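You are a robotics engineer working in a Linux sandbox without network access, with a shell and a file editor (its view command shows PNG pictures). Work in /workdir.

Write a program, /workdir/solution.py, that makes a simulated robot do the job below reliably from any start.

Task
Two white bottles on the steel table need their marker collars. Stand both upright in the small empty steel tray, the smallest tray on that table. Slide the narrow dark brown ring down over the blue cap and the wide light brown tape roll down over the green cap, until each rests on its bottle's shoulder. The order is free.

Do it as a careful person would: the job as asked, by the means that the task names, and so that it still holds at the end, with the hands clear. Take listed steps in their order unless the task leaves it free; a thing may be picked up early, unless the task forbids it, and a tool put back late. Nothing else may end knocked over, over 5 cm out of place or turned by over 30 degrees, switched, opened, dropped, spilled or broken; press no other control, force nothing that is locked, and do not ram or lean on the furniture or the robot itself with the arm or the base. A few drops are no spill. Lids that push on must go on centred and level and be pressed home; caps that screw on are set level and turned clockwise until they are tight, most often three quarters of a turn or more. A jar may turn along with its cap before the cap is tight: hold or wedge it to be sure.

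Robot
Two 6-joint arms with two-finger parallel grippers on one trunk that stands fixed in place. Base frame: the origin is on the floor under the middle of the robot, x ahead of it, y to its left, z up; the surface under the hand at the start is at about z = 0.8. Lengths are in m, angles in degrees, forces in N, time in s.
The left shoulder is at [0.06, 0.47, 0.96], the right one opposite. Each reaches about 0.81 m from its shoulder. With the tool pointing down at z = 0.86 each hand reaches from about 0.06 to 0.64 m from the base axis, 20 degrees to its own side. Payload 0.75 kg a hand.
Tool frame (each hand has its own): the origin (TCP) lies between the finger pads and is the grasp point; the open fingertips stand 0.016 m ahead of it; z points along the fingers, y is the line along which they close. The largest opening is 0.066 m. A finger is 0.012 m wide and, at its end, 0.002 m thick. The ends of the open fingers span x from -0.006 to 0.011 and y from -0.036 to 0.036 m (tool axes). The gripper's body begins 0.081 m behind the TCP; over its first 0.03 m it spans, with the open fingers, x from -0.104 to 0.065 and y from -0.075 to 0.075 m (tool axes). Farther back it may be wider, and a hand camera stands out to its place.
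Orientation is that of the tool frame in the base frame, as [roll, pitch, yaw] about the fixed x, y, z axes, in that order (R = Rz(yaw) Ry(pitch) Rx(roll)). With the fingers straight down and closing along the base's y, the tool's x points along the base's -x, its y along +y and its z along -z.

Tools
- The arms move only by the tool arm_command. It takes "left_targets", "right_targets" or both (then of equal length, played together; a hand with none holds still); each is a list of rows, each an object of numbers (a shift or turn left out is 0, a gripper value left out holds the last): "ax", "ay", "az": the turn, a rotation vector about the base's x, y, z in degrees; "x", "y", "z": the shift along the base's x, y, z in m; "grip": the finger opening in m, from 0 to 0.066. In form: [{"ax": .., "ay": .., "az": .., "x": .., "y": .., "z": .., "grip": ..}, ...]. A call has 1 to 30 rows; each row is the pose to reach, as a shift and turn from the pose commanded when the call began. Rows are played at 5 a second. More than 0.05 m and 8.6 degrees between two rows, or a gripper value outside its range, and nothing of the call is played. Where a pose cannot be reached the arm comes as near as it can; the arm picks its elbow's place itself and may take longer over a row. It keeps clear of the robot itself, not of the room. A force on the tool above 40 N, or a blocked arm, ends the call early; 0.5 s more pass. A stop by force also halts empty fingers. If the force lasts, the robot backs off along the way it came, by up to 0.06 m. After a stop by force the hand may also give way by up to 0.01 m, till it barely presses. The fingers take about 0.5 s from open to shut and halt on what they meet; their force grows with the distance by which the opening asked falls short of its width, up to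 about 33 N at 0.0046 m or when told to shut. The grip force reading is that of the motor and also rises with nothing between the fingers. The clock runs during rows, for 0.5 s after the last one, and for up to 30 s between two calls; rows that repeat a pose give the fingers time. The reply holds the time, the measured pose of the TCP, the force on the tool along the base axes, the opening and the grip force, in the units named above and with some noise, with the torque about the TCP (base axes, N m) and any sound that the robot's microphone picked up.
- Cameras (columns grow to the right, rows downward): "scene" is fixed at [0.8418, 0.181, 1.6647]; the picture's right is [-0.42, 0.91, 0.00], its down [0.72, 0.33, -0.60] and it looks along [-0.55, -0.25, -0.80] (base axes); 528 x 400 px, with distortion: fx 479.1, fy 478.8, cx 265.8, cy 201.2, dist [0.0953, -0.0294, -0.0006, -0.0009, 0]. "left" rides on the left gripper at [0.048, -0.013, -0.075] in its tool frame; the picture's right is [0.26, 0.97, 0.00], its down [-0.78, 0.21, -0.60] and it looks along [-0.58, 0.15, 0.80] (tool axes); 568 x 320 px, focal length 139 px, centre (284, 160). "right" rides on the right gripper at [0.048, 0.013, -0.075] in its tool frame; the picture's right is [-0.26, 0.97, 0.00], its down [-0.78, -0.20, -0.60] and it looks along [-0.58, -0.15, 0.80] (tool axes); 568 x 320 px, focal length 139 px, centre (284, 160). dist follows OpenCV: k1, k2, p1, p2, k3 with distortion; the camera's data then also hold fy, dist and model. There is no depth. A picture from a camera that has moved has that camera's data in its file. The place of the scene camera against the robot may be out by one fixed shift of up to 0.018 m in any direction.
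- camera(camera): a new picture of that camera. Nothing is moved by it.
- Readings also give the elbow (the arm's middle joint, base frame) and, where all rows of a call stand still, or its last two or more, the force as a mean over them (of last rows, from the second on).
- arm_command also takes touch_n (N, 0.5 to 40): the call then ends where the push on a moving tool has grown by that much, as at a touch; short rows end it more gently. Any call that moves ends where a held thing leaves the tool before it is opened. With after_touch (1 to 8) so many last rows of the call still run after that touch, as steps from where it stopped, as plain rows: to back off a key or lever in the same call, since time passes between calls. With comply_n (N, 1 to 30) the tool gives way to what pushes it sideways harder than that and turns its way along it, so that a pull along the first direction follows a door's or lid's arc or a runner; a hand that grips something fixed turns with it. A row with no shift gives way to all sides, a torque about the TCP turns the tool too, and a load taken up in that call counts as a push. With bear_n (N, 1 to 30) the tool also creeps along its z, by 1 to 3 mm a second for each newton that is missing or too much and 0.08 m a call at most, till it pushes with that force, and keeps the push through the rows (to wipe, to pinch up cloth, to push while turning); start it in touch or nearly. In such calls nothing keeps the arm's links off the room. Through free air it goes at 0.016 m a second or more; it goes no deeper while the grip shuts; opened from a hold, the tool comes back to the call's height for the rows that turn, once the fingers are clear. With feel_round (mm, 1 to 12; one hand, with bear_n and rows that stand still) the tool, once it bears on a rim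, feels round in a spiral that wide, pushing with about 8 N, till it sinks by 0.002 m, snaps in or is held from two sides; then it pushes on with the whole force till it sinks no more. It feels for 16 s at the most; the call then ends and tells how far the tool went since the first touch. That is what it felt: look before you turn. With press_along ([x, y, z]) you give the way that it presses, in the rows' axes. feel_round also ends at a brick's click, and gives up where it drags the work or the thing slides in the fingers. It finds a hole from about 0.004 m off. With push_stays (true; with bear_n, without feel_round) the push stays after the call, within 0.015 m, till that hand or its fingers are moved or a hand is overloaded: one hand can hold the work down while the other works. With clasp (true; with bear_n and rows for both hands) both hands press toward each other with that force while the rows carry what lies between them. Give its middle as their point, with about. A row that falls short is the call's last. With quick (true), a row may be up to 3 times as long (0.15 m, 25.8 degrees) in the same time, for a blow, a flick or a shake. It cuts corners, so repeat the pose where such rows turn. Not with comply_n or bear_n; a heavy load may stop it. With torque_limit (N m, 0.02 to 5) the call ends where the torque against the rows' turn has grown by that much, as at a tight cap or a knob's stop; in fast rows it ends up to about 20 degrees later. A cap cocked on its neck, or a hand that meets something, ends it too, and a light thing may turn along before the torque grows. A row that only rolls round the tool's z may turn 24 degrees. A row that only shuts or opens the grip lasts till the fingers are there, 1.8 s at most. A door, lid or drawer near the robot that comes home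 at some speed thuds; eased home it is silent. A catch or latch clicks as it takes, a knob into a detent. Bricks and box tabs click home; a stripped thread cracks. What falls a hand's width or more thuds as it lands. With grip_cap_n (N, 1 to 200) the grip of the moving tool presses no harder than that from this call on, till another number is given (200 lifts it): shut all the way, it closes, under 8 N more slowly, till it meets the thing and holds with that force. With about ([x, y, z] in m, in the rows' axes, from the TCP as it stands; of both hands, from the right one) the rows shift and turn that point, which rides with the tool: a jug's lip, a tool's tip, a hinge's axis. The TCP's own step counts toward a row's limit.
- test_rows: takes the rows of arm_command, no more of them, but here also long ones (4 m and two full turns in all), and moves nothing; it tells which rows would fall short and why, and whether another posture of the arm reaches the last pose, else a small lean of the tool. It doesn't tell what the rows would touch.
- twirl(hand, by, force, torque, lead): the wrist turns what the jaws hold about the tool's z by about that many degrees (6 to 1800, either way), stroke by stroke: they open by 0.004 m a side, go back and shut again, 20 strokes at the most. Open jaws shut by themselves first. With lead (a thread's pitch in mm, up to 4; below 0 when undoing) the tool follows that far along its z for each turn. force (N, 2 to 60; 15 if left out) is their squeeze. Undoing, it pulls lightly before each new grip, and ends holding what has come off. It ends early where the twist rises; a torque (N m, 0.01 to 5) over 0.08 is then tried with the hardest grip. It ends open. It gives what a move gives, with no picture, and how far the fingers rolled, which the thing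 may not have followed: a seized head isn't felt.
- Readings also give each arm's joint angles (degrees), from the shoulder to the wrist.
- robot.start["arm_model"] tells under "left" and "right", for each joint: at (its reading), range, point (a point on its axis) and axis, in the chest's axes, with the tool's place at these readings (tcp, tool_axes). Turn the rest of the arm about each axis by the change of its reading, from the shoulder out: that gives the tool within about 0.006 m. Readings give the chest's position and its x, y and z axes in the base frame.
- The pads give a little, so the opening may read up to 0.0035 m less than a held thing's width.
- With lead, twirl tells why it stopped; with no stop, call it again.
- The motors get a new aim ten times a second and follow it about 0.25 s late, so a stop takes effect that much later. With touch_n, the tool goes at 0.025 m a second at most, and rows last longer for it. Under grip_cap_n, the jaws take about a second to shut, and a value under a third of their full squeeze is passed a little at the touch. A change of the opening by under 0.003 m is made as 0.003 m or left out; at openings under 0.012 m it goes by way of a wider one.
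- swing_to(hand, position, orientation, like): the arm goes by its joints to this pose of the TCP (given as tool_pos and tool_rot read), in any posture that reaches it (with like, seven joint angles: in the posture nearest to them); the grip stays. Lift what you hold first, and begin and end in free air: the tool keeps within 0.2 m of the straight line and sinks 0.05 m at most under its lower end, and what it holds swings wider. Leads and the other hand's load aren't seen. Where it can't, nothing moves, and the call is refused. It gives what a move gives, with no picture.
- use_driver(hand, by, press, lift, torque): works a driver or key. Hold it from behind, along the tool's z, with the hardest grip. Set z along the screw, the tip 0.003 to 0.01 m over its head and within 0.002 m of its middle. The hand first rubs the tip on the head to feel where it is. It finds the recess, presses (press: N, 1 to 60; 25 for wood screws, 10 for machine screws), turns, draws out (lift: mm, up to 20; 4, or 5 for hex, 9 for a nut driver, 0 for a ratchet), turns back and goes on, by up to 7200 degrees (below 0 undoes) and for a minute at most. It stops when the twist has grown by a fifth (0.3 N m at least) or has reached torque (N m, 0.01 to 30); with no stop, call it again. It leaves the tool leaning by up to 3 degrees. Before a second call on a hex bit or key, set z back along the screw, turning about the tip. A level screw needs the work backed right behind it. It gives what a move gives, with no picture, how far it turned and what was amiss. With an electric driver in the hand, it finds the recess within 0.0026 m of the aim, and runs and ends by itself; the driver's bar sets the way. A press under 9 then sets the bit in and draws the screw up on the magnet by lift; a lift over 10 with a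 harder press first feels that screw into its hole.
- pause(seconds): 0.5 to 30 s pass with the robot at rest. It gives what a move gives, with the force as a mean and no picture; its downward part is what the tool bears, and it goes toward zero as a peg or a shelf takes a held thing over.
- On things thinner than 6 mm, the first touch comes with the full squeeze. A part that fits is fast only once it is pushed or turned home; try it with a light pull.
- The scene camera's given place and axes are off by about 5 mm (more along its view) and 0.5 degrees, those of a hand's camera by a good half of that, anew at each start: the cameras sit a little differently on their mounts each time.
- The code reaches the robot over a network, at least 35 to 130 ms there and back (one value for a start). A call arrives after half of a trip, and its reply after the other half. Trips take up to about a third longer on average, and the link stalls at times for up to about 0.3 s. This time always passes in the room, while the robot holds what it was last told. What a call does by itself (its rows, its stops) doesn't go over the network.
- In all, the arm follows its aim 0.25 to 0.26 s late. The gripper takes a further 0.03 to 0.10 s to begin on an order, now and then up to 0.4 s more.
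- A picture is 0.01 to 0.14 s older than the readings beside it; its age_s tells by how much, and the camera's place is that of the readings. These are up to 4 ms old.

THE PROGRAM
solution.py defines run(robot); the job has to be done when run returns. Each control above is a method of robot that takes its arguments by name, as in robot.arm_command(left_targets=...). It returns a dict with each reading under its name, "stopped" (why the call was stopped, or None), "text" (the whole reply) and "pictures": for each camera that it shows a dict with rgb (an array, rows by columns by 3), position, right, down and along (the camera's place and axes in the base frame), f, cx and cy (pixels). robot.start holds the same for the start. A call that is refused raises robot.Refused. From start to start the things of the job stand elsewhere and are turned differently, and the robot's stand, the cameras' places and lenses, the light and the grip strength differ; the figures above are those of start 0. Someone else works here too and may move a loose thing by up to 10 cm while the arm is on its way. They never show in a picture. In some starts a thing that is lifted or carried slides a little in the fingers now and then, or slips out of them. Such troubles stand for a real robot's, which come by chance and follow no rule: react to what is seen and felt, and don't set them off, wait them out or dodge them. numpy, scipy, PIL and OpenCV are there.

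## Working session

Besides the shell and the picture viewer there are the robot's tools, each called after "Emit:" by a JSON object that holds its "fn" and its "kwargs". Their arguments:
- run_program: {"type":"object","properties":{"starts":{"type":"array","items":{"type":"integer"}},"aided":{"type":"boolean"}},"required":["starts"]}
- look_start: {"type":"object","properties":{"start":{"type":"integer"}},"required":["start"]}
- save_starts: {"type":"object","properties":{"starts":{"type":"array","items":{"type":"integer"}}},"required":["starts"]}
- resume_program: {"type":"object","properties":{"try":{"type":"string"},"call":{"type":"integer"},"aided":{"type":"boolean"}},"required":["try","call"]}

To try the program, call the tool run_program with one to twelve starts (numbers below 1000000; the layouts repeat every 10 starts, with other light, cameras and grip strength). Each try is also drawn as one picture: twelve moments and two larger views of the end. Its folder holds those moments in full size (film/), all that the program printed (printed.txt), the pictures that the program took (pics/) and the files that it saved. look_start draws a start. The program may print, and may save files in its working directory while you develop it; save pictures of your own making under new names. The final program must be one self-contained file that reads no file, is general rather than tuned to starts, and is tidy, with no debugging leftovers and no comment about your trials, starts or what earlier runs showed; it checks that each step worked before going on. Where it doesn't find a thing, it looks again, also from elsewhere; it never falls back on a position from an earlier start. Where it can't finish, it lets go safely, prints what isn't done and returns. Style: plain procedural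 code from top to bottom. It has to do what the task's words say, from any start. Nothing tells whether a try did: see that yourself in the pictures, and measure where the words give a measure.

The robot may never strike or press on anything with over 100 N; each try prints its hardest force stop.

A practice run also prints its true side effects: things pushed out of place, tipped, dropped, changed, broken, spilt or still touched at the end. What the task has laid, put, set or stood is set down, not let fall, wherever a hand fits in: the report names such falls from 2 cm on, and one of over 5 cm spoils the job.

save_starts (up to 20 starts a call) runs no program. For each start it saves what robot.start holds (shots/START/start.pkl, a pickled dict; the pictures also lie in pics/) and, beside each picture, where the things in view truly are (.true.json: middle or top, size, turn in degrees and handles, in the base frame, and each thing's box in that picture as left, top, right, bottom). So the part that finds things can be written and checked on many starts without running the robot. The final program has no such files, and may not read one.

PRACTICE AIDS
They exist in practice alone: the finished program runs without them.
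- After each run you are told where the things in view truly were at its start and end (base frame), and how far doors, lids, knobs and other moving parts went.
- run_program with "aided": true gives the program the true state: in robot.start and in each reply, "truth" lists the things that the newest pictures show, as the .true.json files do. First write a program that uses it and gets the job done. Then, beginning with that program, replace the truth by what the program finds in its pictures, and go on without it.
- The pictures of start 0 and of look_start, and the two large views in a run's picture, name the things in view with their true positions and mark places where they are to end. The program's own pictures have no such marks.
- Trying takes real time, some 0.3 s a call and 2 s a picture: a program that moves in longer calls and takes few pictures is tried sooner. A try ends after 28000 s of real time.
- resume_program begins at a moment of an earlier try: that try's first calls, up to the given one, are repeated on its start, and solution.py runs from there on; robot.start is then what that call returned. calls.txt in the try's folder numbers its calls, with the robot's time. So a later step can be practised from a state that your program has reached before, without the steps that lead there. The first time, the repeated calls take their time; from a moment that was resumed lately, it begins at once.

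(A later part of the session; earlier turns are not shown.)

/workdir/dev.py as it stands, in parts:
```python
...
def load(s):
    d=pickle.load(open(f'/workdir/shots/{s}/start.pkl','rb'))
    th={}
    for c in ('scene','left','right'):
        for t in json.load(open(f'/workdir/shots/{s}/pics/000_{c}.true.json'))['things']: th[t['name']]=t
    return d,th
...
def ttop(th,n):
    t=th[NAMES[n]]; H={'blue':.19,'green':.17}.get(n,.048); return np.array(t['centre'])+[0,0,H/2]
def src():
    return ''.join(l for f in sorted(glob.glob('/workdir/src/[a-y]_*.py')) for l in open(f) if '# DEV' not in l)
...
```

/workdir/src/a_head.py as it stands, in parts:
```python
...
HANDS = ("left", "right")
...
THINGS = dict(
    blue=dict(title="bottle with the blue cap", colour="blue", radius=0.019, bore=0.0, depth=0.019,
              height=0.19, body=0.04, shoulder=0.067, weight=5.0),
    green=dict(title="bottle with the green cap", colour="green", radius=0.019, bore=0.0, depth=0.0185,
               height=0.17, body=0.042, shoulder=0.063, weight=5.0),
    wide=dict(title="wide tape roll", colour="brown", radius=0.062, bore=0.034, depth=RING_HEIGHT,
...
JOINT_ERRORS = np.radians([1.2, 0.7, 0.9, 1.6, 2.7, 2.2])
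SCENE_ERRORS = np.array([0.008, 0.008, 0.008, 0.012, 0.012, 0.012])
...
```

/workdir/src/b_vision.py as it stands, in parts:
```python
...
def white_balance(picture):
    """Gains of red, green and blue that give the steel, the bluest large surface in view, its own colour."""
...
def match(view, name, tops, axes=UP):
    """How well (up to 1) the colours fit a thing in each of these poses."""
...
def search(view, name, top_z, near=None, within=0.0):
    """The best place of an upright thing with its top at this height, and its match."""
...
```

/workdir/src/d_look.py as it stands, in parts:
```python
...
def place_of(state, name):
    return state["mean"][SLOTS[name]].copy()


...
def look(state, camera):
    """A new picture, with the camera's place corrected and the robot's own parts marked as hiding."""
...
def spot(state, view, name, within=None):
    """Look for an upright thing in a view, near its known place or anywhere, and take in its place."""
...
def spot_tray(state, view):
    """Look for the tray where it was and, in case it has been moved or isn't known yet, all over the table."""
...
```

Emit:
{"fn": "save_starts", "kwargs": {"starts": [21120,21121,21122,21123,21124,21125,21126,21127,21128,21129,21130,21131,21132,21133,21134,21135,21136,21137,21138,21139]}}

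```text
shots/21120: start.pkl, pics/000_scene.true.json, pics/000_right.true.json, pics/000_left.true.json
shots/21121: start.pkl, pics/000_scene.true.json, pics/000_right.true.json, pics/000_left.true.json
shots/21122: start.pkl, pics/000_scene.true.json, pics/000_right.true.json, pics/000_left.true.json
shots/21123: start.pkl, pics/000_scene.true.json, pics/000_right.true.json, pics/000_left.true.json
shots/21124: start.pkl, pics/000_scene.true.json, pics/000_right.true.json, pics/000_left.true.json
shots/21125: start.pkl, pics/000_scene.true.json, pics/000_right.true.json, pics/000_left.true.json
shots/21126: start.pkl, pics/000_scene.true.json, pics/000_right.true.json, pics/000_left.true.json
shots/21127: start.pkl, pics/000_scene.true.json, pics/000_right.true.json, pics/000_left.true.json
shots/21128: start.pkl, pics/000_scene.true.json, pics/000_right.true.json, pics/000_left.true.json
shots/21129: start.pkl, pics/000_scene.true.json, pics/000_right.true.json, pics/000_left.true.json
shots/21130: start.pkl, pics/000_scene.true.json, pics/000_right.true.json, pics/000_left.true.json
shots/21131: start.pkl, pics/000_scene.true.json, pics/000_right.true.json, pics/000_left.true.json
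shots/21132: start.pkl, pics/000_scene.true.json, pics/000_right.true.json, pics/000_left.true.json
shots/21133: start.pkl, pics/000_scene.true.json, pics/000_right.true.json, pics/000_left.true.json
shots/21134: start.pkl, pics/000_scene.true.json, pics/000_right.true.json, pics/000_left.true.json
shots/21135: start.pkl, pics/000_scene.true.json, pics/000_right.true.json, pics/000_left.true.json
shots/21136: start.pkl, pics/000_scene.true.json, pics/000_right.true.json, pics/000_left.true.json
shots/21137: start.pkl, pics/000_scene.true.json, pics/000_right.true.json, pics/000_left.true.json
shots/21138: start.pkl, pics/000_scene.true.json, pics/000_right.true.json, pics/000_left.true.json
shots/21139: start.pkl, pics/000_scene.true.json, pics/000_right.true.json, pics/000_left.true.json
```

Emit:
{"fn": "save_starts", "kwargs": {"starts": [21140,21141,21142,21143,21144,21145,21146,21147,21148,21149,21150,21151,21152,21153,21154,21155,21156,21157,21158,21159]}}

```text
shots/21140: start.pkl, pics/000_scene.true.json, pics/000_right.true.json, pics/000_left.true.json
shots/21141: start.pkl, pics/000_scene.true.json, pics/000_right.true.json, pics/000_left.true.json
shots/21142: start.pkl, pics/000_scene.true.json, pics/000_right.true.json, pics/000_left.true.json
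shots/21143: start.pkl, pics/000_scene.true.json, pics/000_right.true.json, pics/000_left.true.json
shots/21144: start.pkl, pics/000_scene.true.json, pics/000_right.true.json, pics/000_left.true.json
shots/21145: start.pkl, pics/000_scene.true.json, pics/000_right.true.json, pics/000_left.true.json
shots/21146: start.pkl, pics/000_scene.true.json, pics/000_right.true.json, pics/000_left.true.json
shots/21147: start.pkl, pics/000_scene.true.json, pics/000_right.true.json, pics/000_left.true.json
shots/21148: start.pkl, pics/000_scene.true.json, pics/000_right.true.json, pics/000_left.true.json
shots/21149: start.pkl, pics/000_scene.true.json, pics/000_right.true.json, pics/000_left.true.json
shots/21150: start.pkl, pics/000_scene.true.json, pics/000_right.true.json, pics/000_left.true.json
shots/21151: start.pkl, pics/000_scene.true.json, pics/000_right.true.json, pics/000_left.true.json
shots/21152: start.pkl, pics/000_scene.true.json, pics/000_right.true.json, pics/000_left.true.json
shots/21153: start.pkl, pics/000_scene.true.json, pics/000_right.true.json, pics/000_left.true.json
shots/21154: start.pkl, pics/000_scene.true.json, pics/000_right.true.json, pics/000_left.true.json
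shots/21155: start.pkl, pics/000_scene.true.json, pics/000_right.true.json, pics/000_left.true.json
shots/21156: start.pkl, pics/000_scene.true.json, pics/000_right.true.json, pics/000_left.true.json
shots/21157: start.pkl, pics/000_scene.true.json, pics/000_right.true.json, pics/000_left.true.json
shots/21158: start.pkl, pics/000_scene.true.json, pics/000_right.true.json, pics/000_left.true.json
shots/21159: start.pkl, pics/000_scene.true.json, pics/000_right.true.json, pics/000_left.true.json
```

```bash
cd /workdir && export OMP_NUM_THREADS=1 OPENBLAS_NUM_THREADS=1; cat > an44.py <<'E'
from dev import *
from multiprocessing import Pool
exec(src())
S=sorted(int(s) for s in os.listdir('shots')); lay={}
for s in S: lay.setdefault(s%10,{}).update(load(s)[1])
class R:
    def __init__(s,d): s.d=d
    def camera(s,camera): return s.d
def one(s):
    d,_=load(s); th=lay[s%10]; q=[]
    for c in ('left','right','scene'):
        im=np.float32(d['pictures'][c]['rgb']); g=white_balance(d['pictures'][c]); l=im.mean(2)
        noise=np.median(np.abs(im-cv2.GaussianBlur(im,(0,0),1.5)))
        gr=lambda sg:np.percentile(np.hypot(*np.gradient(cv2.GaussianBlur(l,(0,0),sg))),99)
        q.append([100*np.log(g[2]/g[0]),l.mean(),100*noise/l.mean(),100*gr(2.5)/gr(0.5)])
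    st=dict(robot=R(d),reading=d,axes={},tray_yaw=0.0,gains={},mean=np.zeros(33),cov=np.diag(np.r_[JOINT_ERRORS,JOINT_ERRORS,SCENE_ERRORS,np.ones(15)]**2))
    for h in HANDS: st[h]=dict(mount=None); look(st,h)
    v=look(st,'scene'); res={}
    for n in THINGS: res[n]=np.linalg.norm(place_of(st,n)-ttop(th,n))*1000 if spot(st,v,n) else np.nan
    res['tray']=np.linalg.norm(place_of(st,'tray')[:2]-th['steel freezing tray']['centre'][:2])*1000 if spot_tray(st,v) else np.nan
    return s,np.array(q),res,[1000*np.linalg.norm(st[h]['mount']) for h in HANDS]
A=Pool(2).map(one,S); pickle.dump(A,open('an44.pkl','wb'))
for k,nm in enumerate(('gain b/r','light','noise','blur')):
    for cams,t in (((0,1),'hand'),((2,),'scene')):
        a=sorted((round(float(r[1][c,k]),1),r[0],'lrs'[c]) for r in A for c in cams); print(nm,t,'med',a[len(a)//2][0],*['%s:%d%s'%x for x in (a[:4] if k<2 else [])+a[-4:]])
print('mount',np.percentile([r[3] for r in A],[50,99,100]))
for n in A[0][2]:
    e=np.array([r[2][n] for r in A]); print(n,'missed',np.isnan(e).sum(),'of',len(e),'wrong',[r[0] for r in A if r[2][n]>45])
print([(r[0],[n[0] for n in r[2] if not r[2][n]<45]) for r in A if r[0]>=21000 and not np.sum(list(r[2].values()))<1e9])
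E
python an44.py
```

```text
gain b/r hand med -5.2 -32.6:21139l -25.8:39r -25.6:13l -22.0:21057r 11.9:21025l 12.7:21009l 16.0:21085r 20.4:21071r
gain b/r scene med -4.9 -22.5:21030s -21.5:21110s -19.6:1s -19.4:40s 8.1:32s 8.8:143s 8.9:3s 14.7:38s
light hand med 103.5 67.7:21019l 73.3:3r 74.5:173r 75.2:21036l 136.0:158l 137.7:141l 142.8:50l 165.0:21099l
light scene med 111.8 82.2:20003s 84.5:21068s 84.9:21090s 86.2:14s 143.3:21082s 151.4:21139s 153.6:22s 163.5:21002s
noise hand med 1.1 2.2:21017l 2.3:156l 2.4:136l 2.5:10r
noise scene med 1.1 2.1:176s 2.1:21015s 2.1:21054s 2.1:21115s
blur hand med 37.0 49.0:21077r 49.0:21104l 49.4:21156r 50.2:21r
blur scene med 33.1 39.1:21055s 39.3:21034s 39.7:20005s 40.0:21133s
mount [ 3.6  8.4 11. ]
blue missed 0 of 300 wrong []
green missed 0 of 300 wrong []
wide missed 0 of 300 wrong []
narrow missed 2 of 300 wrong []
tray missed 0 of 300 wrong []
[(21118, ['n'])]
```

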